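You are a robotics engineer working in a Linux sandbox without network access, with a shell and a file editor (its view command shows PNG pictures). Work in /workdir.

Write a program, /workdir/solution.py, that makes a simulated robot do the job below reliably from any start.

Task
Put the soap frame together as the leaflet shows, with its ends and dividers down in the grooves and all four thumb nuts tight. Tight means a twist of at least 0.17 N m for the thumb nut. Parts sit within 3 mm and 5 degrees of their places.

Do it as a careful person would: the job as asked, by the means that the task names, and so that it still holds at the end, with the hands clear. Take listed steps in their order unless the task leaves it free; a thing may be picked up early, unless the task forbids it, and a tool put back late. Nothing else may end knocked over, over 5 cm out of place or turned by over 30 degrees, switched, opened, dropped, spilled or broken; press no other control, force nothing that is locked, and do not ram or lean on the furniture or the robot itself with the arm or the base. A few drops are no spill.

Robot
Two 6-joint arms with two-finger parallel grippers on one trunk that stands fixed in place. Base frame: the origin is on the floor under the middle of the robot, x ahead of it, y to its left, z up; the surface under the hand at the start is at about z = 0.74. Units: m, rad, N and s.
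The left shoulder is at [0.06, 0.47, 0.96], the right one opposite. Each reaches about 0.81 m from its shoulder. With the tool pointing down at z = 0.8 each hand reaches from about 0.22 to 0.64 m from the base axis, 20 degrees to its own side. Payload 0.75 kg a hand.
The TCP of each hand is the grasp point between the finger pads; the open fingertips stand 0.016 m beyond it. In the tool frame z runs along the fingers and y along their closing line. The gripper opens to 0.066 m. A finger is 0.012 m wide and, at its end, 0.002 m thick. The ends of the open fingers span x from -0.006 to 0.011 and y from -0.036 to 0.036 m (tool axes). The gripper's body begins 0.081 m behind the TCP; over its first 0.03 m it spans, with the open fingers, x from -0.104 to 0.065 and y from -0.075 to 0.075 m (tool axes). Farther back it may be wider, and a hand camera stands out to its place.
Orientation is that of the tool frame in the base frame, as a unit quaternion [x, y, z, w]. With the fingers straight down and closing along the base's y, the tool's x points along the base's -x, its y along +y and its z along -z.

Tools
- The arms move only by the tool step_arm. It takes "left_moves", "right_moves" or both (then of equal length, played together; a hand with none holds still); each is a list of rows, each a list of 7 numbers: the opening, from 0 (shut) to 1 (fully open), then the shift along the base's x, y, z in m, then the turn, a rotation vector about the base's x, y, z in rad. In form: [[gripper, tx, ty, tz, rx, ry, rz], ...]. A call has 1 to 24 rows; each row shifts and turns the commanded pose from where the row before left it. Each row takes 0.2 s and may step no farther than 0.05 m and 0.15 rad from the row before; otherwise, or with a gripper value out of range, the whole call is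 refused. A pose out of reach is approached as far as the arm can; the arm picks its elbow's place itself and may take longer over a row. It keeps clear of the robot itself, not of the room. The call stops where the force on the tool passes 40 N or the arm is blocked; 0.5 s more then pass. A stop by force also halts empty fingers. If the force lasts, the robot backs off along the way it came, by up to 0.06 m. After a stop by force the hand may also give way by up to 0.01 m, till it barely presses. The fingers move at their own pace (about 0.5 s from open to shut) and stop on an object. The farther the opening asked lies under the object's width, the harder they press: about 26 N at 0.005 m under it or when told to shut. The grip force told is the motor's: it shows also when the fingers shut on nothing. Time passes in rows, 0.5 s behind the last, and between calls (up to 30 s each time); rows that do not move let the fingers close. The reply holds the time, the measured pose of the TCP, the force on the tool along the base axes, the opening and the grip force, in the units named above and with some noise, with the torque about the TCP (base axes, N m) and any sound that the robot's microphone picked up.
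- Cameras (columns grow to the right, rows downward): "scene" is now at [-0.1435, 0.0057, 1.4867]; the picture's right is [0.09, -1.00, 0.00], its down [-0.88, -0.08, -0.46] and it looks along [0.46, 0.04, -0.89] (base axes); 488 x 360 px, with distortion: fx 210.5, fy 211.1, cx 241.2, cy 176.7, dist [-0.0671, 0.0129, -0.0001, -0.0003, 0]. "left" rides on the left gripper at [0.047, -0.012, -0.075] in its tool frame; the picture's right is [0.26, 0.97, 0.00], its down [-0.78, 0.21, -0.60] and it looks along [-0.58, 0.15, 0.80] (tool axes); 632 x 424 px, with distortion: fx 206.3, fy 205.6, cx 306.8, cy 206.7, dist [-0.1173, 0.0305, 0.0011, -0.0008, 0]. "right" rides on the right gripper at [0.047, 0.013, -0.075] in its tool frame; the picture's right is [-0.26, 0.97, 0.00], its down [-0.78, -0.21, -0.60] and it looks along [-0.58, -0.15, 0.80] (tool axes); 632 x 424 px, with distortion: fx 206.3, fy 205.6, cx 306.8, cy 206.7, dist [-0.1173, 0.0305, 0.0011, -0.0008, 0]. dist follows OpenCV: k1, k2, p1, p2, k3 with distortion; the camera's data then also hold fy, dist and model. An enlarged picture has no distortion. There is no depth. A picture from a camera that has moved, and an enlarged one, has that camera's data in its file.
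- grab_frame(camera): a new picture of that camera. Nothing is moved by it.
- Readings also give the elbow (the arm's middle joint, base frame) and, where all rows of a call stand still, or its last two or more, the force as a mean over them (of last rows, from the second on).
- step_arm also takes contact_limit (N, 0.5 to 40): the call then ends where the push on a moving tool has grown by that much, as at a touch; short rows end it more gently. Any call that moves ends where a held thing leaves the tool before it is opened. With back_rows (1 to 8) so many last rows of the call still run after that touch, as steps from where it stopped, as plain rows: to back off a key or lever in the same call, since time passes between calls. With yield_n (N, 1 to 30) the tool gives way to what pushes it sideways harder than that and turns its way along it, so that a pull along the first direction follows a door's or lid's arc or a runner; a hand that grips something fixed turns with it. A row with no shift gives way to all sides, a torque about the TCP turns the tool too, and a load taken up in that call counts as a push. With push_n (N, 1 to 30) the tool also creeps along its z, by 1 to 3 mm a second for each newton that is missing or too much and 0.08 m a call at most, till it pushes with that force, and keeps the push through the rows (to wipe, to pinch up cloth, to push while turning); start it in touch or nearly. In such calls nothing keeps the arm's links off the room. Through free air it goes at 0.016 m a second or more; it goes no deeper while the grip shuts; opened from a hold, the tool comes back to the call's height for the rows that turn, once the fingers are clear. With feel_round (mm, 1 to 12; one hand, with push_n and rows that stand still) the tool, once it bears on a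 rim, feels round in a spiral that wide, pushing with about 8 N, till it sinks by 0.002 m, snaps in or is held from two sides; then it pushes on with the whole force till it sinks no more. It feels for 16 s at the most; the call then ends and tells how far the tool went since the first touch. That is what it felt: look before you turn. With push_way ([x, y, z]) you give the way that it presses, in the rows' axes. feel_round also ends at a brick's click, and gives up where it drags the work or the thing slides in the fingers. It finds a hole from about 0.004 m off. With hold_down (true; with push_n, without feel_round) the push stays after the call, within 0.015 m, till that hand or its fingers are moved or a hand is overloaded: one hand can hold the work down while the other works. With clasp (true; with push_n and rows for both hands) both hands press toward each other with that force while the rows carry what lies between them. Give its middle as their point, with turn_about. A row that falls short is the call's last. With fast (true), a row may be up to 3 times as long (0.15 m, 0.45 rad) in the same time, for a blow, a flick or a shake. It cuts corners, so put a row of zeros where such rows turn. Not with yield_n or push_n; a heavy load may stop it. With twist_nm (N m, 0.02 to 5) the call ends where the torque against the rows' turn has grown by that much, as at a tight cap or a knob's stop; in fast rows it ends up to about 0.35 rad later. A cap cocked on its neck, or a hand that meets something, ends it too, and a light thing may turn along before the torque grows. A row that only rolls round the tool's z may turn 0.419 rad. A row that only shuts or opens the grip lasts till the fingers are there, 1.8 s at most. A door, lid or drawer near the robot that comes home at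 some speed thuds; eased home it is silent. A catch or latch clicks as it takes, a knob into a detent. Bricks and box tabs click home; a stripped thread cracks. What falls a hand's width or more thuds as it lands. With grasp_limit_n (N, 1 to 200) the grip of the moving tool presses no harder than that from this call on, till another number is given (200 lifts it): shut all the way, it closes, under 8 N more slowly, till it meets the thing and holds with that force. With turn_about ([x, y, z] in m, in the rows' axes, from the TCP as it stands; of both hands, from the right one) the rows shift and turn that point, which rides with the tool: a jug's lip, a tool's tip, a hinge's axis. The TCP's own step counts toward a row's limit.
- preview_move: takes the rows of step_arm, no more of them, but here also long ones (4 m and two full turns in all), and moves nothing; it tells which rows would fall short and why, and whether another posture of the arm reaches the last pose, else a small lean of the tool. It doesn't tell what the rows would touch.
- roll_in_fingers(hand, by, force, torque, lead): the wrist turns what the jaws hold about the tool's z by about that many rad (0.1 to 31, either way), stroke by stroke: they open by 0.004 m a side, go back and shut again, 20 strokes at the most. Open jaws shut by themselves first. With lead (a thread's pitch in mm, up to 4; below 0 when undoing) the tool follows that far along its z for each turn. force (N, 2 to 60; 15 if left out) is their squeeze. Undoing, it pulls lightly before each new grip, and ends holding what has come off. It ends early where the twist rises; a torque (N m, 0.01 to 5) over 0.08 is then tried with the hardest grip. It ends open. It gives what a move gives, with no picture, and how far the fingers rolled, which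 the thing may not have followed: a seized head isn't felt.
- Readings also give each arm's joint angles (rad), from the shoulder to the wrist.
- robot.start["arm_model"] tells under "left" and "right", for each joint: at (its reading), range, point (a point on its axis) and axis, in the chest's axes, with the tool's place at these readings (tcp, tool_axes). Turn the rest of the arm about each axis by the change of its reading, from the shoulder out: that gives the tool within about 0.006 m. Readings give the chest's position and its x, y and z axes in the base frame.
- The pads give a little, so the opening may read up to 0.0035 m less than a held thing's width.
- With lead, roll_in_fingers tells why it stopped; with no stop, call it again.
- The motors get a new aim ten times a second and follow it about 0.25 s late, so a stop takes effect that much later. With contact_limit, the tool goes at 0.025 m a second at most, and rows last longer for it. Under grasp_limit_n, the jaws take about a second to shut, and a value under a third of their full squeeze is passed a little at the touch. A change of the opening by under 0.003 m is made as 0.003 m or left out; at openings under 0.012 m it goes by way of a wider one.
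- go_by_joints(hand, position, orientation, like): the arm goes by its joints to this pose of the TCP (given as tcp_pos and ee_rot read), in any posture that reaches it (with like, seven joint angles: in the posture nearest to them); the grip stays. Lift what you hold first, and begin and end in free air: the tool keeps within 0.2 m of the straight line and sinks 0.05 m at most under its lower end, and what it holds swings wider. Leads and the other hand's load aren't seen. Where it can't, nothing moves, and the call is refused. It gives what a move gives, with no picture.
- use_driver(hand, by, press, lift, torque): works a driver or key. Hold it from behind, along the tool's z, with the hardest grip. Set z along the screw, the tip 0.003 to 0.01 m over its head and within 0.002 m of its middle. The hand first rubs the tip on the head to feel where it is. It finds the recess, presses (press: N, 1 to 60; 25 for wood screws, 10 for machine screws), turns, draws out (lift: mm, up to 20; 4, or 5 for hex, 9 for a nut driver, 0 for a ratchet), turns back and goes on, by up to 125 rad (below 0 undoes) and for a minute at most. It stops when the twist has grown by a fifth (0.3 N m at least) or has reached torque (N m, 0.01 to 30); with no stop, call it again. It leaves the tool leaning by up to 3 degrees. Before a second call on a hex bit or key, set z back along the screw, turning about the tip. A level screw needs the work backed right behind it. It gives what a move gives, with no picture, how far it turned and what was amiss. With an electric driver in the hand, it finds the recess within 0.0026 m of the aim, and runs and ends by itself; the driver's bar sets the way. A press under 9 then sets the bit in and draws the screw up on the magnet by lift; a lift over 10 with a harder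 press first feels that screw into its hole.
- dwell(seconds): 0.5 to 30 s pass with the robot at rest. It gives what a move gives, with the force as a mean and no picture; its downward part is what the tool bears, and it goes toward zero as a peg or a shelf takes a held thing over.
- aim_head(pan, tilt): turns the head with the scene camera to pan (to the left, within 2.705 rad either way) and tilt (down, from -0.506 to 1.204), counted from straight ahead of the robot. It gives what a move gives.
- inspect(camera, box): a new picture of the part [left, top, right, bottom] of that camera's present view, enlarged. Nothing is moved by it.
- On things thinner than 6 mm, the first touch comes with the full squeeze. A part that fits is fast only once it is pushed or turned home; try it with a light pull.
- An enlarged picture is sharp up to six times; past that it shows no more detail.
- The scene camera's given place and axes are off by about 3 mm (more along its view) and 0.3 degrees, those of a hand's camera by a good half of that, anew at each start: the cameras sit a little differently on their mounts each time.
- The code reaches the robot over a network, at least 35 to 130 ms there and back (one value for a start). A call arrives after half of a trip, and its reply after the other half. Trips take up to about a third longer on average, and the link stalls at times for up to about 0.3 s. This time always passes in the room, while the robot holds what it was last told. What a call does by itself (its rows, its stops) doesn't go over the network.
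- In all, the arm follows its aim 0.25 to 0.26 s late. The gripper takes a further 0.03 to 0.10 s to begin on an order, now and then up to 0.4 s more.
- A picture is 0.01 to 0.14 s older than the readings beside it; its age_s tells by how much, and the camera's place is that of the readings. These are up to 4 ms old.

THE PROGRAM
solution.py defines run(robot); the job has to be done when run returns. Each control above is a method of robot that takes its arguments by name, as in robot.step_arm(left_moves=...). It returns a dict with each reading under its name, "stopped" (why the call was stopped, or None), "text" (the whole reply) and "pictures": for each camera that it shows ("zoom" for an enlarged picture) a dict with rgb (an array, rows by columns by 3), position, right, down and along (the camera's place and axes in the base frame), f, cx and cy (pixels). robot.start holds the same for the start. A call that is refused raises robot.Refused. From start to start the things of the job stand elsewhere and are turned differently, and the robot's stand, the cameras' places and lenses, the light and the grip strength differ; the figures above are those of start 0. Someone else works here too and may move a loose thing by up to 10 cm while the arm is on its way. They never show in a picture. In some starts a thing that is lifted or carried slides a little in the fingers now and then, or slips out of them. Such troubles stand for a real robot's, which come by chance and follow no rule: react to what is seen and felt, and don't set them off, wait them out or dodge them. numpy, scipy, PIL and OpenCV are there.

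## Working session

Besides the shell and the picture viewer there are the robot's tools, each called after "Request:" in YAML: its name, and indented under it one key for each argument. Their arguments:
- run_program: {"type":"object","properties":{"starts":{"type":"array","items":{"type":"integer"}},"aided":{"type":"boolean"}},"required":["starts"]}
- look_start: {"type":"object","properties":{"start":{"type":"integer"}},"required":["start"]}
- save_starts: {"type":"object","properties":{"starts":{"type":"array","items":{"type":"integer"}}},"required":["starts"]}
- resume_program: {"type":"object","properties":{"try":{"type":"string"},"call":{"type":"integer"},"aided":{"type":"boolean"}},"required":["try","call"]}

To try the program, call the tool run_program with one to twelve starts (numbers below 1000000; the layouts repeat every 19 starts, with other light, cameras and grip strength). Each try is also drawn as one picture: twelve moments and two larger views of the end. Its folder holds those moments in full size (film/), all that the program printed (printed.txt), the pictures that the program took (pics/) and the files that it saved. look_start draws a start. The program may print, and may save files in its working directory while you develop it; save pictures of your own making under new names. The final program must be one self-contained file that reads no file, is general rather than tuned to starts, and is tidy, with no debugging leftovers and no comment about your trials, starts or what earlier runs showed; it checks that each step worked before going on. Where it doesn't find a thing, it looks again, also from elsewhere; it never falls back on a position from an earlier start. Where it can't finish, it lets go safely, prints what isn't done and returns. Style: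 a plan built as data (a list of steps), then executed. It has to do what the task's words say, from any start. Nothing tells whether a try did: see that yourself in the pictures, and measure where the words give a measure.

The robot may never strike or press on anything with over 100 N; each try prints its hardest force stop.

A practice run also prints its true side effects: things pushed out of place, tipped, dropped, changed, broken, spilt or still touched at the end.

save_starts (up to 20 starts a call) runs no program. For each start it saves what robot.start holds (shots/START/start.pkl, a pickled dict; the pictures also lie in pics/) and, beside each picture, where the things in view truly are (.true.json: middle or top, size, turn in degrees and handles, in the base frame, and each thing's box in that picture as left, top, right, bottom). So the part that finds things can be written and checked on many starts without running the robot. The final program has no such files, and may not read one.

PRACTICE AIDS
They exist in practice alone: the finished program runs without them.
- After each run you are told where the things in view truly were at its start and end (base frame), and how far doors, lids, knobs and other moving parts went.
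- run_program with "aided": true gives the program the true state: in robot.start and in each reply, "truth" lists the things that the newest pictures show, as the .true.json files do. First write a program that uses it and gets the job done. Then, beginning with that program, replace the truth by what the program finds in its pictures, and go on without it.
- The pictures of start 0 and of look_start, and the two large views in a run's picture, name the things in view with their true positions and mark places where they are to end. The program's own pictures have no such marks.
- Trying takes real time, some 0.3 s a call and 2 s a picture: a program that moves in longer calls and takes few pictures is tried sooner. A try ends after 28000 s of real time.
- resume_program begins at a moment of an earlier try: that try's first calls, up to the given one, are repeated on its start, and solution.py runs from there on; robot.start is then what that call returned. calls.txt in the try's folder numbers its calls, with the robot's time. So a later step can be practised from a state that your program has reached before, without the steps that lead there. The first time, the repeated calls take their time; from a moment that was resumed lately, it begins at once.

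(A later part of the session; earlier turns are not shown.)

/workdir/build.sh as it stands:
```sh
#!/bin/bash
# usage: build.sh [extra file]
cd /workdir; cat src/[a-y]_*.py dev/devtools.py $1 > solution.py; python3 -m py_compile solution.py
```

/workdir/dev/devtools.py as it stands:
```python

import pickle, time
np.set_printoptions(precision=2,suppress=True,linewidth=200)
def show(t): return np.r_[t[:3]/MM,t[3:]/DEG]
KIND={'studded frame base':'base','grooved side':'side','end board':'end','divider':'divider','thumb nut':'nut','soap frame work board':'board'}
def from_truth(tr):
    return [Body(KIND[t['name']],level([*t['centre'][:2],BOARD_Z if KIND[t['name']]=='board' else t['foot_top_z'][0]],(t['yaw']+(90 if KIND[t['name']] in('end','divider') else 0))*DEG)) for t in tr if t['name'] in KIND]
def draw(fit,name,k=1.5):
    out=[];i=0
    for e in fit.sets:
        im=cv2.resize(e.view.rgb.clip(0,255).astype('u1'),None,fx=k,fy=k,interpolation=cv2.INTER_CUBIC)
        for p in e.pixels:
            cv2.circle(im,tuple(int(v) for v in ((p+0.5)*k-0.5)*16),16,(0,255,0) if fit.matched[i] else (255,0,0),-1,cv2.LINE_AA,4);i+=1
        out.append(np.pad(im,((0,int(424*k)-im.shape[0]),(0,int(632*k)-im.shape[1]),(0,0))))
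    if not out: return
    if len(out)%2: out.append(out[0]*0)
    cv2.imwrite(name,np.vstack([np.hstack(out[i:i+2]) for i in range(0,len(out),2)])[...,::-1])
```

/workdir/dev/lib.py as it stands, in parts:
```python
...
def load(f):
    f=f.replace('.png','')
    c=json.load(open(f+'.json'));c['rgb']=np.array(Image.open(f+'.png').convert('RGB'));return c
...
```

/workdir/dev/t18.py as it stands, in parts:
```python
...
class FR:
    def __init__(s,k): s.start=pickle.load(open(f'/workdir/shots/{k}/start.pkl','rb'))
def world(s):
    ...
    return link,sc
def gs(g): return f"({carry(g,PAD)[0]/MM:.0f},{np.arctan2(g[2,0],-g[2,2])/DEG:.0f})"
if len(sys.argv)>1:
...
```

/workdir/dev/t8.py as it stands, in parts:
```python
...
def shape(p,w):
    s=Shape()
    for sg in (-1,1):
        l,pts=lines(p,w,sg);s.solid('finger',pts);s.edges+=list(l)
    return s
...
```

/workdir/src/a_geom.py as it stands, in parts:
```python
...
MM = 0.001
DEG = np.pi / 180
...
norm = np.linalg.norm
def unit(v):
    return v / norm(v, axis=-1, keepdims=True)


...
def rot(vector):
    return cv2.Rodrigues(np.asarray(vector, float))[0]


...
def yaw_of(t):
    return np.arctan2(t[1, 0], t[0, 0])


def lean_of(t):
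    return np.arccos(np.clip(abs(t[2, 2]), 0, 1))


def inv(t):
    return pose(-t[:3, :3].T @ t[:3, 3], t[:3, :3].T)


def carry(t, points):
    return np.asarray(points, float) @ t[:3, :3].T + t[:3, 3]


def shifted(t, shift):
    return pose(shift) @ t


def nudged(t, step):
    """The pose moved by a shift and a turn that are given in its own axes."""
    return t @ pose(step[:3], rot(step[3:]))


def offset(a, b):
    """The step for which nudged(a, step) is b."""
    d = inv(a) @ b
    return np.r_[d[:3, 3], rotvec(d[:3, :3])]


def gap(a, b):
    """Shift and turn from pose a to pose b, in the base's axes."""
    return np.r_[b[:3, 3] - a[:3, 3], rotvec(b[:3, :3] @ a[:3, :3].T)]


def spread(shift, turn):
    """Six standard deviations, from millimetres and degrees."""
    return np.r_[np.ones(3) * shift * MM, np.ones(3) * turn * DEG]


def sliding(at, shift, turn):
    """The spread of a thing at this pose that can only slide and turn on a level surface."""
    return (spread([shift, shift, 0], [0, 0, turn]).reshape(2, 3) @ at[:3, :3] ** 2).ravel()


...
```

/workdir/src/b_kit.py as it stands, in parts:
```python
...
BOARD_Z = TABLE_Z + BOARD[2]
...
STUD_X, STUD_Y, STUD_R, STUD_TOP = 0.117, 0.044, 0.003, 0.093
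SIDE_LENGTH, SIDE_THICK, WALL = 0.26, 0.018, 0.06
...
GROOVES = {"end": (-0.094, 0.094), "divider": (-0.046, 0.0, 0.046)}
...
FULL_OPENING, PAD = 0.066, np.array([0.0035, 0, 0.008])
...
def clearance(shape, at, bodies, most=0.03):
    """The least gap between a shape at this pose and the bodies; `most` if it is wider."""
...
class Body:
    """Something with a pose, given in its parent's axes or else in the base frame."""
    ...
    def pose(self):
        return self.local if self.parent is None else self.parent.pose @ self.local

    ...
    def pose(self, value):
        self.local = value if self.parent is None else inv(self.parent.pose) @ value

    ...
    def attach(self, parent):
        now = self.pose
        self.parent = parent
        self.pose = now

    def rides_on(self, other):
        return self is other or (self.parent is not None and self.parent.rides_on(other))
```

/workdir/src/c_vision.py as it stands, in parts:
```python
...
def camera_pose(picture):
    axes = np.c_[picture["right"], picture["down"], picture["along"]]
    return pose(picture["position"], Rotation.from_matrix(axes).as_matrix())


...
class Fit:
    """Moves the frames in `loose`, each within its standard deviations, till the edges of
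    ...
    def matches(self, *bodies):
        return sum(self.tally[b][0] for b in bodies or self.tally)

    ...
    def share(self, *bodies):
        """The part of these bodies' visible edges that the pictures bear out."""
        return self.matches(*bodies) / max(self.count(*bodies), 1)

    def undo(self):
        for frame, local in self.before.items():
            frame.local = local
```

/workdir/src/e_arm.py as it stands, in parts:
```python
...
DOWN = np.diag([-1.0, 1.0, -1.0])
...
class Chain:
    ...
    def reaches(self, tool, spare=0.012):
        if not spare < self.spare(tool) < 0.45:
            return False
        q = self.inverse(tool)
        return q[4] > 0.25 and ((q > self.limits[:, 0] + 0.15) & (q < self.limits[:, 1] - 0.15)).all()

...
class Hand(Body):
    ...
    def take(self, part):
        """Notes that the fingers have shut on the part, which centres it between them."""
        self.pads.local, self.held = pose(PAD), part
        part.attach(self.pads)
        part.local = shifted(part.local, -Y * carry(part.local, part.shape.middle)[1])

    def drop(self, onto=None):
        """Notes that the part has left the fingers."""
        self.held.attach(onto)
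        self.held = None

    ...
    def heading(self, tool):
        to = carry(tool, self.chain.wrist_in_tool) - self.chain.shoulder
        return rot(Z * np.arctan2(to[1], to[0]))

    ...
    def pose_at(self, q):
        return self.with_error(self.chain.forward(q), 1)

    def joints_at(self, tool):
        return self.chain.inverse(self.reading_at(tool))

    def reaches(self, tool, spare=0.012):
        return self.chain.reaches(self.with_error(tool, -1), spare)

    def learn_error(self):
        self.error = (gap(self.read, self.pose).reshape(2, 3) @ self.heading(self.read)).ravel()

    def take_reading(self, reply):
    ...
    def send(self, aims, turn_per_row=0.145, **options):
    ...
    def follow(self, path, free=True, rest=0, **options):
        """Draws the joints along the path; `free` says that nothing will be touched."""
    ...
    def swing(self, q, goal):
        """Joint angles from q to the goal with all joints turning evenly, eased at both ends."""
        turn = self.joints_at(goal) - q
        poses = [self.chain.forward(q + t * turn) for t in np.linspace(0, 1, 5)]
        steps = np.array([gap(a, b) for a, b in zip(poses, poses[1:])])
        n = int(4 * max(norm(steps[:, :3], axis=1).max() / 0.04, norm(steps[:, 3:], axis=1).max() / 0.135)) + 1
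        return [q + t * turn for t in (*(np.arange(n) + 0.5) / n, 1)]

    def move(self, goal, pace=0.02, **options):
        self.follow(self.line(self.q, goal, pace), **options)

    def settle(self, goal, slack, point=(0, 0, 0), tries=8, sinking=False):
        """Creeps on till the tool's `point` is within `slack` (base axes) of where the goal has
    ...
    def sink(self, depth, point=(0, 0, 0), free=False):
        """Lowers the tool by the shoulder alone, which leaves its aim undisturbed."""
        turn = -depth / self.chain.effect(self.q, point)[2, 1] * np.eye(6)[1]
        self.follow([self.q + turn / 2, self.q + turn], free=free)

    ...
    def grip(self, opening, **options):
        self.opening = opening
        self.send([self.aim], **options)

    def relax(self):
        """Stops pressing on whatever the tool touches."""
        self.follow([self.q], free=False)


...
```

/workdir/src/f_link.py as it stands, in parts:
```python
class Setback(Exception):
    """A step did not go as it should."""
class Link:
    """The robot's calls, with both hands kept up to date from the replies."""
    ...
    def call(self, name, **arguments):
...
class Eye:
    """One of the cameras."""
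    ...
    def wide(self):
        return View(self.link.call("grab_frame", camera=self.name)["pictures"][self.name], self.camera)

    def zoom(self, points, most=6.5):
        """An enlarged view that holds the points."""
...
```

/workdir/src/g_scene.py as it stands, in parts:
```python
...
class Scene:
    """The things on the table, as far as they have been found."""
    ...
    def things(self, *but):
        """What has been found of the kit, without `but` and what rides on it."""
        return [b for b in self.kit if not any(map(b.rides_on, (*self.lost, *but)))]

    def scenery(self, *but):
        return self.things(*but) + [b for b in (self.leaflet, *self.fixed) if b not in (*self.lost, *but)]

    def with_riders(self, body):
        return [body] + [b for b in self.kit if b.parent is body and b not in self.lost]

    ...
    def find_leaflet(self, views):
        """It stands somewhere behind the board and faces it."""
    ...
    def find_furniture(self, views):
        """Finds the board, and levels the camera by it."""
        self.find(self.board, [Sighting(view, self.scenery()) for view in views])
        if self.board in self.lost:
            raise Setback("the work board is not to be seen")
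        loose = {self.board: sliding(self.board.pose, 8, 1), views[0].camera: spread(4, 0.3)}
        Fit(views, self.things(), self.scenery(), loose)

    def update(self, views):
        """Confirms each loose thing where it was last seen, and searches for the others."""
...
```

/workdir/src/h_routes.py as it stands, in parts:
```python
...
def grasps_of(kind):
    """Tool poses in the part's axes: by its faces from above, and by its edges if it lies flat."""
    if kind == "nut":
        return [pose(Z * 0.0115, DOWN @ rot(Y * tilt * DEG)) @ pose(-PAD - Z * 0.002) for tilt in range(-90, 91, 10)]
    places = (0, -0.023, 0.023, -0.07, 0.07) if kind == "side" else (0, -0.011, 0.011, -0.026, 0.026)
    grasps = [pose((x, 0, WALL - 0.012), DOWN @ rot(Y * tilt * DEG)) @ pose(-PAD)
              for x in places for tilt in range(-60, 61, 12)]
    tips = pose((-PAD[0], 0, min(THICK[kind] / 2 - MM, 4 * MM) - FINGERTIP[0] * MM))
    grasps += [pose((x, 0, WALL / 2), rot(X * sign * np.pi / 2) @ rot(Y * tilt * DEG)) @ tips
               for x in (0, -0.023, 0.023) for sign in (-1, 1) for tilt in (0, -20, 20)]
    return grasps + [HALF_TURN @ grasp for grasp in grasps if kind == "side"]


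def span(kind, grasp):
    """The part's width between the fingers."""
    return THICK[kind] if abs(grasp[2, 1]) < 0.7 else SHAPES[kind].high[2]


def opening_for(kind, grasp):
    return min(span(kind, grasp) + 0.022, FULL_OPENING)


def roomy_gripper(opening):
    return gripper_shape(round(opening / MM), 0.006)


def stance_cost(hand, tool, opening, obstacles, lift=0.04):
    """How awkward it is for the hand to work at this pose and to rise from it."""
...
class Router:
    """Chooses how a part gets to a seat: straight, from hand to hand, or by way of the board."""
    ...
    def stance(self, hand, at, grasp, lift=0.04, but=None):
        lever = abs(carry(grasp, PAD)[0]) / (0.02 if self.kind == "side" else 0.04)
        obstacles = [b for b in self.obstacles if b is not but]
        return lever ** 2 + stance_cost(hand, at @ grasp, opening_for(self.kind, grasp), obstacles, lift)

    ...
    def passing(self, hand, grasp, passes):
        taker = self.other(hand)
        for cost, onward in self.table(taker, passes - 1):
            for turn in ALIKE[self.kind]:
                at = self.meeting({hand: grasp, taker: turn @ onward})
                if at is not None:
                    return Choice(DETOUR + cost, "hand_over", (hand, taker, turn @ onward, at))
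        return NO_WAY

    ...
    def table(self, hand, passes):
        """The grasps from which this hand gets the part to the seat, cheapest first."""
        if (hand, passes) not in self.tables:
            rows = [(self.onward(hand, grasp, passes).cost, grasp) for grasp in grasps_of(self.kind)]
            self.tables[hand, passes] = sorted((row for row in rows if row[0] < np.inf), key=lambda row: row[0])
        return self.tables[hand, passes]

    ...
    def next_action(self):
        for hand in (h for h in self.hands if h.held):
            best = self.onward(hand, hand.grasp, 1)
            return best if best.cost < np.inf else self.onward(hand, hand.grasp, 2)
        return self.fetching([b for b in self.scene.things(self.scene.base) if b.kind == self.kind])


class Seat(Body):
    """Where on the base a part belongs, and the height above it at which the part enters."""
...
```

```bash
cd /workdir && cat > dev/t19.py <<'EOF'
exec(open('/workdir/dev/t18.py').read())
link,sc=world(7);H=link.hands
print(H[0].chain.limits.T)
for kind in ('divider','end'):
  for u,t in ((-26,-36),(-26,-48),(-26,-60),(26,48),(26,60),(30,54),(30,66),(26,72),(-30,-42)):
    g=pose((u*MM,0,WALL-0.012),DOWN@rot(-Y*t*DEG))@pose(-PAD)
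    if gs(g)!=f'({u},{t})': g=pose((u*MM,0,WALL-0.012),DOWN@rot(Y*t*DEG))@pose(-PAD)
    G=Body('g',g);G.shape=roomy_gripper(0.026);o=[]
    for g2 in grasps_of(kind)[:55]:
        if g2[2,2]<-0.9:
            c=max(clearance(G.shape,T@g2,[G],0.02) for T in ALIKE[kind])
            if c>0.002:o.append(gs(g2)+'%.0f'%(c/MM))
    print(gs(g),' '.join(o))
  break
for s in (3,5,10):
    link,sc=world(s);H=link.hands
    seat=Seat('nut',STUD_X,STUD_Y,0,sc.base)
    for p in sc.parts[:7]: sc.lost.add(p)
    R=Router(H,sc,seat);print(np.array(R.spots)[:,:2].ravel())
    for n in sc.parts[7:]:
        print(s,n.place,n.pose[:3,2],[(h.name[0],gs(g),round(c)) for h in H for g in grasps_of('nut') for c in [min(R.stance(h,n.pose@t,g,but=n) for t in ALIKE['nut'])] if c<99])
EOF
python3 dev/t19.py | tr -d "' "
```

```text
[[-3.05-1.820.03-3.05-1.83-3.05]
[3.051.223.113.052.23.05]]
(-26,-36)(11,24)4(26,24)11
(-26,-48)(0,24)9(11,12)9(11,24)17(26,0)2(26,12)16(26,24)20
(-26,-60)(0,0)4(0,12)9(0,24)9(11,0)12(11,12)17(11,24)18(-26,-24)6(26,0)18(26,12)20(26,24)20
(26,48)(0,-24)7(-11,-24)10(11,24)10(-26,-24)19(26,12)8(26,24)20
(26,60)(0,-24)9(0,-12)2(0,12)4(0,24)9(-11,-24)16(-11,-12)5(11,12)12(11,24)17(-26,-24)20(-26,-12)10(26,0)10(26,12)20(26,24)20
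(30,54)(0,-24)11(0,24)11(-11,-24)20(11,12)7(11,24)20(-26,-24)20(-26,-12)2(26,0)5(26,12)19(26,24)20
(30,66)(0,-24)12(0,-12)11(0,12)12(0,24)12(-11,-24)20(-11,-12)15(-11,12)3(-11,24)3(11,-24)3(11,-12)2(11,0)8(11,12)20(11,24)20(-26,-24)20(-26,-12)19(26,-12)3(26,0)19(26,12)20(26,24)20
(26,72)(0,-24)9(0,-12)8(0,0)4(0,12)8(0,24)10(-11,-24)18(-11,-12)17(11,0)12(11,12)18(11,24)20(-26,-24)20(-26,-12)20(26,-12)8(26,0)20(26,12)20(26,24)20
(-30,-42)(0,24)9(-11,24)2(11,12)4(11,24)13(26,12)12(26,24)20
[0.44-0.0.330.090.44-0.06]
3[0.280.070.75][-0.0.1.][(l,(-2,-50),5),(l,(-1,-40),4),(l,(-1,-30),2),(l,(-1,-20),1),(l,(-0,-10),1),(l,(0,0),1),(l,(0,10),1),(l,(1,20),1),(l,(1,30),2),(l,(1,40),4),(r,(-2,-50),8),(r,(-1,-40),4),(r,(-1,-30),2),(r,(-1,-20),1),(r,(-0,-10),1),(r,(0,10),1),(r,(1,20),1),(r,(1,30),2),(r,(1,40),6)]
3[0.580.030.75][-0.-0.1.][(l,(-1,-40),19)]
3[0.45-0.170.75][-0.0.1.][(r,(-2,-50),4),(r,(-1,-40),2),(r,(-1,-30),2),(r,(-1,-20),1),(r,(-0,-10),1),(r,(0,0),1),(r,(0,10),1),(r,(1,20),1),(r,(1,30),2),(r,(1,40),2)]
3[0.29-0.20.75][-0.13-0.70.71][(r,(-2,-90),23),(r,(-2,-80),3),(r,(-2,-70),2),(r,(-2,-60),1),(r,(-2,-50),1),(r,(-1,-40),1),(r,(-1,-30),2),(r,(-1,-20),5),(r,(1,20),5),(r,(1,30),2),(r,(1,40),1),(r,(2,50),1),(r,(2,60),1),(r,(2,70),1)]
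[0.290.0.29-0.060.290.06]
5[0.33-0.370.75][-0.-0.1.][(r,(-2,-50),5),(r,(-1,-40),4),(r,(-1,-30),3),(r,(-1,-20),2),(r,(-0,-10),1),(r,(0,0),1),(r,(0,10),1),(r,(1,20),2),(r,(1,30),2),(r,(1,40),3)]
5[0.57-0.060.75][-0.-0.1.][]
5[0.53-0.370.75][-0.0.1.][(r,(-2,-50),4),(r,(-1,-40),2),(r,(-1,-30),2),(r,(-1,-20),1),(r,(-0,-10),1),(r,(0,0),1),(r,(0,10),1),(r,(1,20),1),(r,(1,30),2),(r,(1,40),2)]
5[0.29-0.390.74][-0.05-0.810.59][(r,(-2,-50),2)]
[0.37-0.0.430.010.38-0.06]
10[0.56-0.070.74][-0.0.1.][]
10[0.480.130.75][-0.0.1.][(l,(-2,-50),6),(l,(-1,-40),5),(l,(-1,-30),3),(l,(-1,-20),2),(l,(-0,-10),1),(l,(0,0),1),(l,(0,10),2),(l,(1,20),2),(l,(1,30),3),(l,(1,40),5)]
10[0.510.070.75][-0.0.1.][(l,(-2,-50),5),(l,(-1,-40),3),(l,(-1,-30),15),(l,(-1,-20),8),(l,(-0,-10),2),(l,(0,10),2),(l,(1,20),19),(l,(1,30),15),(l,(1,40),3)]
10[0.51-0.220.75][-0.11-0.250.96][(r,(-2,-50),2),(r,(-1,-40),2),(r,(-1,-30),1),(r,(-1,-20),1),(r,(-0,-10),1),(r,(0,0),1),(r,(0,10),1),(r,(1,20),1),(r,(1,30),1),(r,(1,40),1),(r,(2,50),2)]
```

```bash
cd /workdir && python3 - <<'EOF'
s=open('src/h_routes.py').read()
s=s.replace("(0, -0.011, 0.011, -0.026, 0.026)","(0, -0.01, 0.01, -0.019, 0.019, -0.028, 0.028)")
s=s.replace("for x in places for tilt in range(-60, 61, 12)]","for x in places for tilt in range(-72, 73, 12) if abs(tilt) < 40 or abs(x) > 0.02 and x * tilt > 0]")
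open('src/h_routes.py','w').write(s)
EOF
cat > src/i_bench.py <<'EOF'
# ---------------------------------------------------------------- looking and moving about

IN_FINGERS = spread([2.5, 0.6, 2.5], [0.8, 3, 0.8])


class Bench:
    """The robot at its table: it looks around and gets its hands from place to place."""

    def __init__(self, robot):
        self.link = Link(robot)
        self.hands = self.link.hands
        self.head = Eye(self.link, "scene", Body("camera", camera_pose(robot.start["pictures"]["scene"])))
        self.scene = Scene([body for hand in self.hands for body in (hand, *hand.limbs)])
        for hand in self.hands:
            tips = Body("fingertips", parent=hand)
            fit = Fit([hand.eye.lens], [tips], [tips], {hand.eye.camera: spread(2.2, 0.1)})
            if fit.share() < 0.7:
                fit.undo()

    def fit(self, views, loose, bodies=None, least=0.6):
        """A fit that reaches out farther if it must; None, with nothing moved, if it fails."""
        for reach in (1, 2, 4):
            fit = Fit(views, bodies or self.scene.things(), self.scene.scenery(), {b: reach * s for b, s in loose.items()})
            self.last_fit = fit  # DEV
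            if fit.share() > least + 0.15 / reach and fit.matches() > 12:
                return fit
            fit.undo()
        return None

    def look(self, hand, views=(), doubt=1.0, loose=None):
        """Finds where the hand, what it holds and the `loose` frames truly are."""
        scene, views, loose = self.scene, [hand.eye.wide(), *views], dict(loose or {})
        held = [h for h in self.hands if h.held]
        self.fit(views[:1], {hand: doubt * spread(3, 1.2)}, scene.things(*self.hands), least=0.45)
        if scene.base not in loose:
            self.fit(views, {scene.base: sliding(scene.base.pose, 1, 0.4)}, scene.with_riders(scene.base))
        for holder in held:
            loose.setdefault(holder.pads, doubt * IN_FINGERS)
        for frame, amount in loose.items():
            riders = [b for b in scene.things() if b.rides_on(frame)]
            if not self.fit(views, {frame: amount}, riders, least=0.5):
                draw(self.last_fit, f"bad{self.link.n}.jpg")  # DEV
                raise Setback(f"the {riders[0].kind} is not seen where it was thought to be")
        settled = {scene.base: sliding(scene.base.pose, 0.5, 0.2), hand: spread(1, 0.4)}
        settled.update({frame: amount / 2 for frame, amount in loose.items()})
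        fit = Fit(views, scene.things(), scene.scenery(), settled, wide=False)
        self.dev_look(hand, fit, loose)  # DEV
        for body in scene.things():
            if body.parent is None and fit.count(body) > 60 and fit.share(body) < 0.3:
                raise Setback(f"the {body.kind} is no longer seen where it was")
        if fit.share() < 0.55:
            raise Setback(f"the {hand.name} camera shows other things than expected")
        hand.learn_error()
        return fit

    def close_up(self, hand, part):
        """Enlarged views of a part from the hand and from the head."""
        corners = carry(part.pose, part.shape.corners)
        around = corners[:, None] + 0.012 * np.vstack([np.eye(3), -np.eye(3)])
        return [hand.eye.zoom(around), self.head.zoom(around)]

    def raised(self, hand, tool, height, inward=0.0):
        """The tool pose lifted to this height at least, and drawn in as far as the arm needs."""
        toward = unit((hand.chain.shoulder - tool[:3, 3]) * (1, 1, 0))
        for pull in np.arange(inward, 0.2, 0.01):
            lifted = shifted(tool, Z * max(height - tool[2, 3], 0) + toward * pull)
            if hand.reaches(lifted):
                return lifted
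        return shifted(tool, Z * max(height - tool[2, 3], 0))

    def room(self, hand, q, obstacles):
        tool = hand.pose_at(q)
        room = clearance(hand.shape, tool, obstacles)
        return clearance(hand.held.shape, tool @ inv(hand.grasp), obstacles, room) if hand.held else room

    def travel(self, hand, goal):
        """Swings the hand to the goal, by way of higher and nearer poses if things are in the way."""
        obstacles, ways = self.scene.scenery(hand, *hand.limbs), []
        enough = min(0.025, *(0.7 * self.room(hand, q, obstacles) for q in (hand.q, hand.joints_at(goal))))
        for height, inward in ((0, 0), (0.95, 0), (1.02, 0), (0.97, 0.1), (1.08, 0.1)):
            stops = [self.raised(hand, at, height, inward) for at in (hand.pose, goal) if at[2, 3] < height or inward]
            legs = []
            for stop in (*stops, goal):
                legs.append(hand.swing(legs[-1][-1] if legs else hand.q, stop))
            ways.append((min(self.room(hand, q, obstacles) for leg in legs for q in leg), legs))
            if ways[-1][0] >= enough:
                break
        room, legs = max(ways, key=lambda way: way[0])
        if room < min(enough, 0.004):
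            raise Setback(f"the {hand.name} hand has no free way")
        for leg in legs:
            hand.follow(leg)

    def park(self, *hands):
        for hand in hands:
            if norm(hand.place - hand.rest[:3, 3]) > 0.05:
                self.travel(hand, hand.rest)

    def make_way(self, hand):
        self.park(*(other for other in self.hands if other is not hand))

    def rise(self, hand, height):
        """Goes straight up, slowly at first."""
        hand.move(shifted(hand.pose, Z * 0.028), pace=0.008, free=False)
        hand.move(self.raised(hand, hand.pose, hand.place[2] + height - 0.028))

    def let_go(self, hand, onto=None):
        opening = opening_for(hand.held.kind, hand.grasp)
        hand.relax()
        hand.drop(onto)
        hand.grip(opening)

    def table_views(self):
        """Enlarged views from the head that cover what the arms can reach."""
        tile = np.array(list(itertools.product((-0.14, 0.14), (-0.2, 0.2), [BOARD_Z])))
        return [self.head.zoom(tile + (x, y, 0)) for x in (0.3, 0.58) for y in (0.52, 0.13, -0.26)]

    def survey(self):
        """Gets the arms out of sight and finds everything on the table."""
        scene = self.scene
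        self.park(*self.hands)
        views = self.table_views()
        first = scene.board in scene.lost
        if first:
            scene.find_furniture(views)
        if scene.leaflet in scene.lost:
            behind = itertools.product((-0.36, 0.36), (0.2, 0.38), (0, 0.25))
            scene.find_leaflet([self.head.zoom(carry(scene.board.pose, list(behind)))])
        scene.update(views)
        if first:
            loose = {b: sliding(b.pose, 4, 1) for b in scene.things() if b.parent is None}
            Fit(views, scene.things(), scene.scenery(), {**loose, self.head.camera: spread(3, 0.3)}, wide=False)
            self.find_hands()
        self.dev_survey(views)  # DEV

    def find_hands(self):
        """Takes a first measure of each arm's error from the picture that it took at the start."""
        for hand in self.hands:
            hand.take_reading(self.link.robot.start)
            if self.fit([hand.eye.lens], {hand: spread(6, 3)}, least=0.45):
                hand.learn_error()
            print(hand.name, "error", show(hand.error), round(self.last_fit.share(), 2))  # DEV
        self.link.call("dwell", seconds=0.5)


EOF
cat > src/j_fitter.py <<'EOF'
# ---------------------------------------------------------------- putting parts in their seats

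# How well a part is lined up before it is lowered, in the base's axes.
AIM = {"side": spread([0.3, 0.3, 3], [0.7, 0.7, 0.15]), "end": spread([0.3, 0.3, 3], [0.7, 0.7, 0.4]),
       "divider": spread([0.3, 0.3, 3], [0.7, 0.7, 0.4]), "nut": spread([0.35, 0.35, 3], [1.2, 1.2, 6])}


def depth_in(seat, part):
    """The heights of the part's two lower ends over its seat."""
    reach = part.shape.high[0] * (part.kind != "nut")
    return carry(inv(seat.pose) @ part.pose, [(-reach, 0, 0), (reach, 0, 0)])[:, 2]


def lined_up(seat, part):
    at = inv(seat.pose) @ part.pose
    return norm(at[:2, 3]) < 0.003 and lean_of(at) < (15 if part.kind == "nut" else 6) * DEG


class Fitter(Bench):
    """The handling of parts; Router chooses among these actions."""

    def shut(self, hand, kind, grasp):
        hand.grip(0)
        hand.send([hand.aim])
        if not -0.0036 < hand.width - span(kind, grasp) < 0.004 or hand.width < 0.0012:
            width = hand.width
            hand.grip(opening_for(kind, grasp))
            raise Setback(f"the {hand.name} fingers shut to {width / MM:.1f} mm, which does not fit the {kind}")

    def pick(self, hand, part, turn, grasp):
        part.attach(None)
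        part.pose = part.pose @ turn
        self.make_way(hand)
        hand.opening = opening_for(part.kind, grasp)
        for back in (0.08, 0.035):
            hover = self.raised(hand, part.pose @ grasp @ pose(-Z * back), 0)
            self.travel(hand, hover)
            resting = part.kind != "nut" and abs(part.pose[2, :3]).max() > 0.999
            amount = sliding(part.pose, 2, 1) if resting else spread(2.5, [4, 4, 4 * (part.kind != "nut")])
            self.look(hand, () if resting else self.close_up(hand, part), back / 0.06, {part: amount})
        if stance_cost(hand, part.pose @ grasp, hand.opening, self.scene.scenery(part, hand, *hand.limbs), 0) == np.inf:
            print("stance no longer feasible")  # DEV
        hand.move(part.pose @ grasp, pace=0.008)
        hand.settle(part.pose @ grasp, spread([0.9, 0.9, 1.2], 1), PAD, tries=4)
        self.shut(hand, part.kind, grasp)
        hand.take(part)
        self.rise(hand, 0.1)

    def hand_over(self, giver, taker, grasp, at):
        part = giver.held
        self.make_way(giver)
        self.travel(giver, at @ giver.grasp)
        self.look(giver, [self.head.zoom(carry(part.pose, part.shape.corners))])
        taker.opening = opening_for(part.kind, grasp)
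        for back in (0.07, 0.03):
            self.travel(taker, part.pose @ grasp @ pose(-Z * back))
            self.look(taker, (), back / 0.06, {giver: spread(1.5, 0.4), giver.pads: IN_FINGERS / 3})
        taker.move(part.pose @ grasp, pace=0.008)
        taker.settle(part.pose @ grasp, spread(1, 1), PAD, tries=4)
        self.shut(taker, part.kind, grasp)
        self.let_go(giver)
        taker.take(part)
        giver.move(giver.pose @ pose(-Z * 0.06))

    def set_down(self, hand, at):
        part = hand.held
        self.make_way(hand)
        self.travel(hand, shifted(at @ hand.grasp, Z * 0.03))
        self.look(hand, self.close_up(hand, part))
        hand.move(shifted(at @ hand.grasp, Z * 0.006), pace=0.008)
        hand.sink(part.place[2] - at[2, 3] + MM, inv(hand.grasp)[:3, 3])
        self.let_go(hand)
        part.pose = pose((*part.place[:2], BOARD_Z))
        hand.move(self.raised(hand, hand.pose @ pose(-Z * 0.05), 0), pace=0.012)

    def aim_over(self, hand, seat, turn, height):
        return seat.pose @ pose(Z * height) @ turn @ hand.grasp

    def look_at_seat(self, hand, doubt):
        sides = [b for b in self.scene.with_riders(self.scene.base) if b.kind == "side" and hand.held.kind in GROOVES]
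        return self.look(hand, self.close_up(hand, hand.held), doubt, {b: sliding(b.pose, 0.4, 0.15) for b in sides})

    def insert(self, hand, seat, turn):
        part = hand.held
        self.make_way(hand)
        self.travel(hand, self.aim_over(hand, seat, turn, seat.entry + 0.025))
        self.look_at_seat(hand, 1)
        for attempt in range(8):
            hand.move(self.aim_over(hand, seat, turn, seat.entry + 0.005), pace=0.008)
            self.look_at_seat(hand, 0.4)
            probe = pose(rng.normal(size=3) * (1, 1, 0) * 0.3 * MM * min(attempt, 3))
            foot = inv(hand.grasp)[:3, 3]
            n = self.link.n  # DEV
            hand.settle(self.aim_over(hand, seat, probe @ turn, seat.entry), AIM[part.kind], foot, sinking=True)
            before = show(offset(seat.pose @ turn, part.pose))  # DEV
            hand.sink(depth_in(seat, part).mean() - seat.entry + 0.006, foot)
            print(self.link.n, " settled in", self.link.n - n - 1, before, "sunk", show(offset(seat.pose @ turn, part.pose)))  # DEV
            if depth_in(seat, part).mean() < seat.entry - 0.0025:
                self.look_at_seat(hand, 0.6)
                print(self.link.n, " seen", show(offset(seat.pose @ turn, part.pose)))  # DEV
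                if depth_in(seat, part).max() < seat.entry - 0.002 and lined_up(seat, part):
                    break
            hand.sink(depth_in(seat, part).min() - seat.entry - 0.005, foot)
        else:
            raise Setback(f"the {part.kind} does not enter its seat")
        if part.kind != "nut":
            self.lower(hand, seat, turn)
        self.let_go(hand, self.scene.base)
        seat.part = part
        self.rise(hand, 0.05)

    def lower(self, hand, seat, turn):
        """Slides a part that has entered down to the base, easing it to and fro where it wedges."""
        part, stalls = hand.held, 0
        while stalls < 6:
            height = depth_in(seat, part).mean()
            if height < 0.0012:
                return
            ease = nudged(np.eye(4), rng.normal(size=6) * spread([0.7, 0.7, 0], [0.7, 0.7, 0]) * min(stalls, 2))
            hand.move(self.aim_over(hand, seat, ease @ turn, max(height - 0.02, -0.002)), pace=0.006, free=False)
            print(self.link.n, "  down", show(offset(seat.pose @ turn, part.pose)))  # DEV
            if depth_in(seat, part).mean() > max(height - 0.008, 0.0012):
                stalls += 1
                hand.relax()
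                self.look_at_seat(hand, 0.6)

    def fill(self, seat):
        while seat.part is None:
            choice = Router(self.hands, self.scene, seat).next_action()
            if choice.cost == np.inf:
                raise Setback(f"no {seat.kind} is found that an arm can bring to its seat")
            self.dev_action(choice)  # DEV
            getattr(self, choice.action)(*choice.arguments)


EOF
cat > src/y_plan.py <<'EOF'
# ---------------------------------------------------------------- the job

class Job(Fitter):
    """The steps of the plan.  Each can be taken again after a setback."""

    def __init__(self, robot):
        super().__init__(robot)
        self.seats = {name: Seat(*place, self.scene.base) for name, place in SEATS.items()}

    def find_kit(self):
        self.survey()
        if self.scene.base in self.scene.lost:
            raise Setback("the base is not to be seen")

    def place(self, name):
        self.fill(self.seats[name])

    def recover(self):
        """Frees the hands after a setback, and looks at the table anew."""
        for hand in self.hands:
            if hand.held and hand.width < 0.3 * span(hand.held.kind, hand.grasp):
                self.scene.lost.add(hand.held)
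                hand.drop()
            if not hand.held and hand.opening == 0:
                hand.grip(min(hand.width + 0.022, FULL_OPENING))
            if hand.place[2] < 0.93:
                self.rise(hand, 0.08)
        self.survey()


SEATS = {
    "first side": ("side", 0, -STUD_Y, 0),
    "second side": ("side", 0, STUD_Y, 180),
    "first end": ("end", GROOVES["end"][0], 0, 90),
    "second end": ("end", GROOVES["end"][1], 0, 90),
    "first divider": ("divider", GROOVES["divider"][0], 0, 90),
    "second divider": ("divider", GROOVES["divider"][1], 0, 90),
    "third divider": ("divider", GROOVES["divider"][2], 0, 90),
    "first nut": ("nut", -STUD_X, -STUD_Y, 0),
    "second nut": ("nut", STUD_X, STUD_Y, 0),
    "third nut": ("nut", -STUD_X, STUD_Y, 0),
    "fourth nut": ("nut", STUD_X, -STUD_Y, 0),
}
PLAN = [(Job.find_kit,)] + [(Job.place, name) for name in SEATS]


def attempt(job, step, tries=6):
    action, *arguments = step
    for count in range(tries):
        try:
            if count:
                job.recover()
            action(job, *arguments)
            return True
        except Setback as setback:
            print(job.link.n, end=" ")  # DEV
            print(f"{action.__name__} {' '.join(arguments)}: {setback}")
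    return False


EOF
cat >> dev/devtools.py <<'EOF'
np.set_printoptions(precision=1)
def _dev_look(self,hand,fit,loose):
    draw(fit,f'fit{self.link.n:04d}.jpg',1.0)
    e=(gap(hand.read,hand.pose).reshape(2,3)@hand.heading(hand.read)).ravel()
    LOG(self.link.n,'  look',hand.name[0],'derr',show(e-hand.error),'sh %.2f'%fit.share(),*[f"{f.kind}:{show(offset(pose(PAD),f.local)) if f.kind=='pads' else ''}{fit.share(*[b for b in fit.tally if b.rides_on(f)]):.2f}" for f in loose])
def _dev_survey(self,views):
    sc=self.scene
    f=Fit(views,sc.things(),sc.scenery(),{sc.board:spread(0,0)},wide=False);draw(f,f'survey{self.link.n:04d}.jpg',1.0)
    print(self.link.n,'survey lost',[b.kind for b in sc.lost],'leaflet',sc.leaflet.place[:2]*1000,round(yaw_of(sc.leaflet.pose)/DEG))
    LOG(' '.join(f"{b.kind[:2]}{b.place*1000}y{yaw_of(b.pose)/DEG:.0f}t{np.arccos(np.clip(b.pose[2,2],-1,1))/DEG:.0f}s{f.share(b):.2f}" for b in sc.things() if b.parent is None))
def gs(g): return f"({carry(g,PAD)[0]/MM:.0f},{np.arctan2(g[2,0],-g[2,2])/DEG:.0f})"
def _dev_action(self,c):
    save(self)
    a=c.arguments
    print(self.link.n,'t%.0f'%self.link.last.get('time_s',0),c.action,a[0].name,'%.0f'%c.cost,gs(a[3]) if c.action=='pick' else gs(a[2]) if c.action=='hand_over' else gs(a[0].grasp) if a[0].held else '')
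Bench.dev_look,Bench.dev_survey,Bench.dev_action=_dev_look,_dev_survey,_dev_action
import builtins,io,os,glob,traceback
def LOG(*a,**k):
    with open('detail.txt','a') as f: builtins.print(*a,**k,file=f)
print=LOG
def bodies_of(job):
    sc=job.scene
    return [sc.leaflet,*sc.kit,job.head.camera,*job.seats.values(),*[b for h in job.hands for b in (h,h.pads,h.eye.camera)]]
def save(job):
    B=bodies_of(job);ix=lambda b:None if b is None else B.index(b)
    st=dict(n=job.link.n,step=job.dev_step,lost=[ix(b) for b in job.scene.lost],B=[{k:(('B',ix(v)) if isinstance(v,Body) else v) for k,v in vars(b).items() if k in('local','parent','held','part','error','learned','aim','opening','tight')} for b in B])
    pickle.dump(st,open(f'state{job.link.n:04d}.pkl','wb'))
def restore(job,st):
    B=bodies_of(job)
    for b,d in zip(B,st['B']):
        for k,v in d.items(): setattr(b,k,B[v[1]] if isinstance(v,tuple) else v)
    job.scene.lost={B[i] for i in st['lost']};job.link.n=st['n']
class Fake:
    def __init__(s,robot,start): s.r=robot;s.start=start
    def __getattr__(s,n): return getattr(s.r,n)
RESUME=None;STOP=99;EXP=None
def run(robot):
    t0=time.time();first=0
    if RESUME:
        d=f'/workdir/runs/{RESUME[0]}/';job=Job(Fake(robot,pickle.load(open(d+'start.pkl','rb'))))
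        st=pickle.load(open(d+f'state{RESUME[1]:04d}.pkl','rb'));restore(job,st);first=st['step']
        for h in job.hands: h.take_reading(robot.start)
    else: job=Job(robot)
    job.link.last=robot.start
    pickle.dump(job.link.robot.start,open('start.pkl','wb'))
    try:
        job.dev_step=first
        if EXP: return EXP(job)
        for i,step in list(enumerate(PLAN))[first:STOP]:
            job.dev_step=i;save(job);print('==',i,step[0].__name__,*step[1:],'call',job.link.n,'real %.0f cpu %.0f'%(time.time()-t0,time.process_time()))
            if not attempt(job,step): builtins.print('GAVE UP at',i,step[1:]);break
    except Exception: print(traceback.format_exc());builtins.print('CRASH',traceback.format_exc()[-300:])
    finally:
        save(job);pickle.dump(job.link.log,open('log.pkl','wb'));builtins.print('real %.0f cpu %.0f'%(time.time()-t0,time.process_time()))
EOF
echo "STOP=9" > dev/cfg.py; ./build.sh dev/cfg.py
```

```text
(no output)
```

Request:
run_program:
  starts: [17,12,4]
  aided: true

```text
start 17: the program ran to its end; ended at 206 s after 212 calls; force stops 0; side effects: lm panel0 is still touched; picture: runs/015_start17/film.png
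truly, at the start (base frame, m): studded frame base middle [0.441, 0.222, 0.795], turned -18.0 degrees; grooved side middle [0.444, 0.499, 0.779], turned 94.0 degrees; grooved side middle [0.529, 0.492, 0.779], turned -106.0 degrees; end board middle [0.389, 0.0, 0.779], turned -90.0 degrees; end board middle [0.389, -0.046, 0.779], turned -90.0 degrees; divider middle [0.389, -0.092, 0.779], turned -90.0 degrees; divider middle [0.389, -0.138, 0.779], turned -90.0 degrees; divider middle [0.389, -0.184, 0.779], turned -90.0 degrees; thumb nut middle [0.591, -0.069, 0.757], turned 35.0 degrees; thumb nut middle [0.537, -0.1, 0.757], turned -53.0 degrees; thumb nut middle [0.353, 0.066, 0.757], turned -30.0 degrees; thumb nut middle [0.576, -0.204, 0.757], turned 93.0 degrees; soap frame work board middle [0.468, 0.185, 0.751], turned -90.0 degrees
truly, at the end (base frame, m): studded frame base middle [0.442, 0.222, 0.795], turned -18.0 degrees; grooved side middle [0.429, 0.18, 0.799], turned -18.0 degrees; grooved side middle [0.456, 0.264, 0.799], turned 162.0 degrees; end board middle [0.536, 0.218, 0.884], turned 161.0 degrees; end board middle [0.389, -0.046, 0.779], turned -90.0 degrees; divider middle [0.389, -0.092, 0.779], turned -90.0 degrees; divider middle [0.389, -0.138, 0.779], turned -90.0 degrees; divider middle [0.389, -0.184, 0.779], turned -90.0 degrees; thumb nut middle [0.353, 0.066, 0.757], turned -30.0 degrees; soap frame work board middle [0.468, 0.185, 0.751], turned -90.0 degrees; soap frame leaflet middle [0.813, 0.107, 0.873], turned -102.0 degrees
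GAVE UP at 3 ('first end',)
real 242 cpu 28

start 12: the program ran to its end; ended at 383 s after 354 calls; force stops 0; side effects: none; picture: runs/015_start12/film.png
truly, at the start (base frame, m): studded frame base middle [0.412, 0.237, 0.795], turned 81.0 degrees; grooved side middle [0.413, 0.566, 0.779], turned -80.0 degrees; grooved side middle [0.599, 0.564, 0.779], turned 134.0 degrees; end board middle [0.373, 0.055, 0.779], turned -90.0 degrees; end board middle [0.373, 0.009, 0.779], turned -90.0 degrees; divider middle [0.373, -0.037, 0.779], turned -90.0 degrees; divider middle [0.373, -0.083, 0.779], turned -90.0 degrees; divider middle [0.373, -0.129, 0.779], turned -90.0 degrees; thumb nut middle [0.605, 0.159, 0.757], turned -88.0 degrees; thumb nut middle [0.326, -0.19, 0.75], turned 175.0 degrees; thumb nut middle [0.564, 0.109, 0.757], turned -165.0 degrees; thumb nut middle [0.596, -0.074, 0.757], turned 81.0 degrees; soap frame work board middle [0.453, 0.24, 0.751], turned -90.0 degrees
truly, at the end (base frame, m): studded frame base middle [0.412, 0.237, 0.795], turned 81.0 degrees; grooved side middle [0.456, 0.23, 0.799], turned 80.0 degrees; grooved side middle [0.368, 0.244, 0.799], turned -99.0 degrees; end board middle [0.396, 0.144, 0.799], turned -99.0 degrees; end board middle [0.426, 0.33, 0.799], turned 81.0 degrees; divider middle [0.404, 0.191, 0.799], turned 81.0 degrees; divider middle [0.412, 0.238, 0.799], turned -99.0 degrees; divider middle [0.42, 0.283, 0.799], turned -100.0 degrees; thumb nut middle [0.436, 0.114, 0.843], turned -148.0 degrees; thumb nut middle [0.326, -0.19, 0.75], turned 175.0 degrees; thumb nut middle [0.564, 0.109, 0.757], turned -165.0 degrees; thumb nut middle [0.596, -0.074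, 0.757], turned 81.0 degrees; soap frame work board middle [0.453, 0.24, 0.751], turned -90.0 degrees; soap frame leaflet middle [0.753, 0.209, 0.873], turned -86.0 degrees
real 453 cpu 40

start 4: the program ran to its end; ended at 319 s after 449 calls; force stops 0; side effects: lm panel0 is still touched; picture: runs/015_start4/film.png
truly, at the start (base frame, m): studded frame base middle [0.378, 0.207, 0.795], turned -115.0 degrees; grooved side middle [0.427, 0.489, 0.779], turned -25.0 degrees; grooved side middle [0.55, 0.245, 0.779], turned 102.0 degrees; end board middle [0.345, -0.036, 0.779], turned -91.0 degrees; end board middle [0.344, -0.082, 0.779], turned -91.0 degrees; divider middle [0.343, -0.128, 0.779], turned -91.0 degrees; divider middle [0.343, -0.174, 0.779], turned -91.0 degrees; divider middle [0.342, -0.22, 0.779], turned -91.0 degrees; thumb nut middle [0.539, -0.217, 0.757], turned 83.0 degrees; thumb nut middle [0.559, -0.075, 0.757], turned 122.0 degrees; thumb nut middle [0.546, -0.021, 0.757], turned -68.0 degrees; thumb nut middle [0.292, 0.0, 0.757], turned -48.0 degrees; soap frame work board middle [0.427, 0.148, 0.751], turned -91.0 degrees; soap frame leaflet middle [0.765, 0.202, 0.873], turned -85.0 degrees
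truly, at the end (base frame, m): studded frame base middle [0.38, 0.206, 0.795], turned -116.0 degrees; grooved side middle [0.421, 0.185, 0.855], turned 64.0 degrees; grooved side middle [0.341, 0.224, 0.799], turned -116.0 degrees; end board middle [0.231, 0.603, 1.015], turned -89.0 degrees; end board middle [0.344, -0.082, 0.779], turned -91.0 degrees; divider middle [0.344, -0.128, 0.779], turned -91.0 degrees; divider middle [0.343, -0.174, 0.779], turned -91.0 degrees; divider middle [0.342, -0.22, 0.779], turned -91.0 degrees; thumb nut middle [0.539, -0.217, 0.757], turned 83.0 degrees; thumb nut middle [0.559, -0.075, 0.757], turned 122.0 degrees; thumb nut middle [0.546, -0.021, 0.757], turned -68.0 degrees; thumb nut middle [0.292, -0.001, 0.757], turned -48.0 degrees
GAVE UP at 3 ('first end',)
real 418 cpu 36
```

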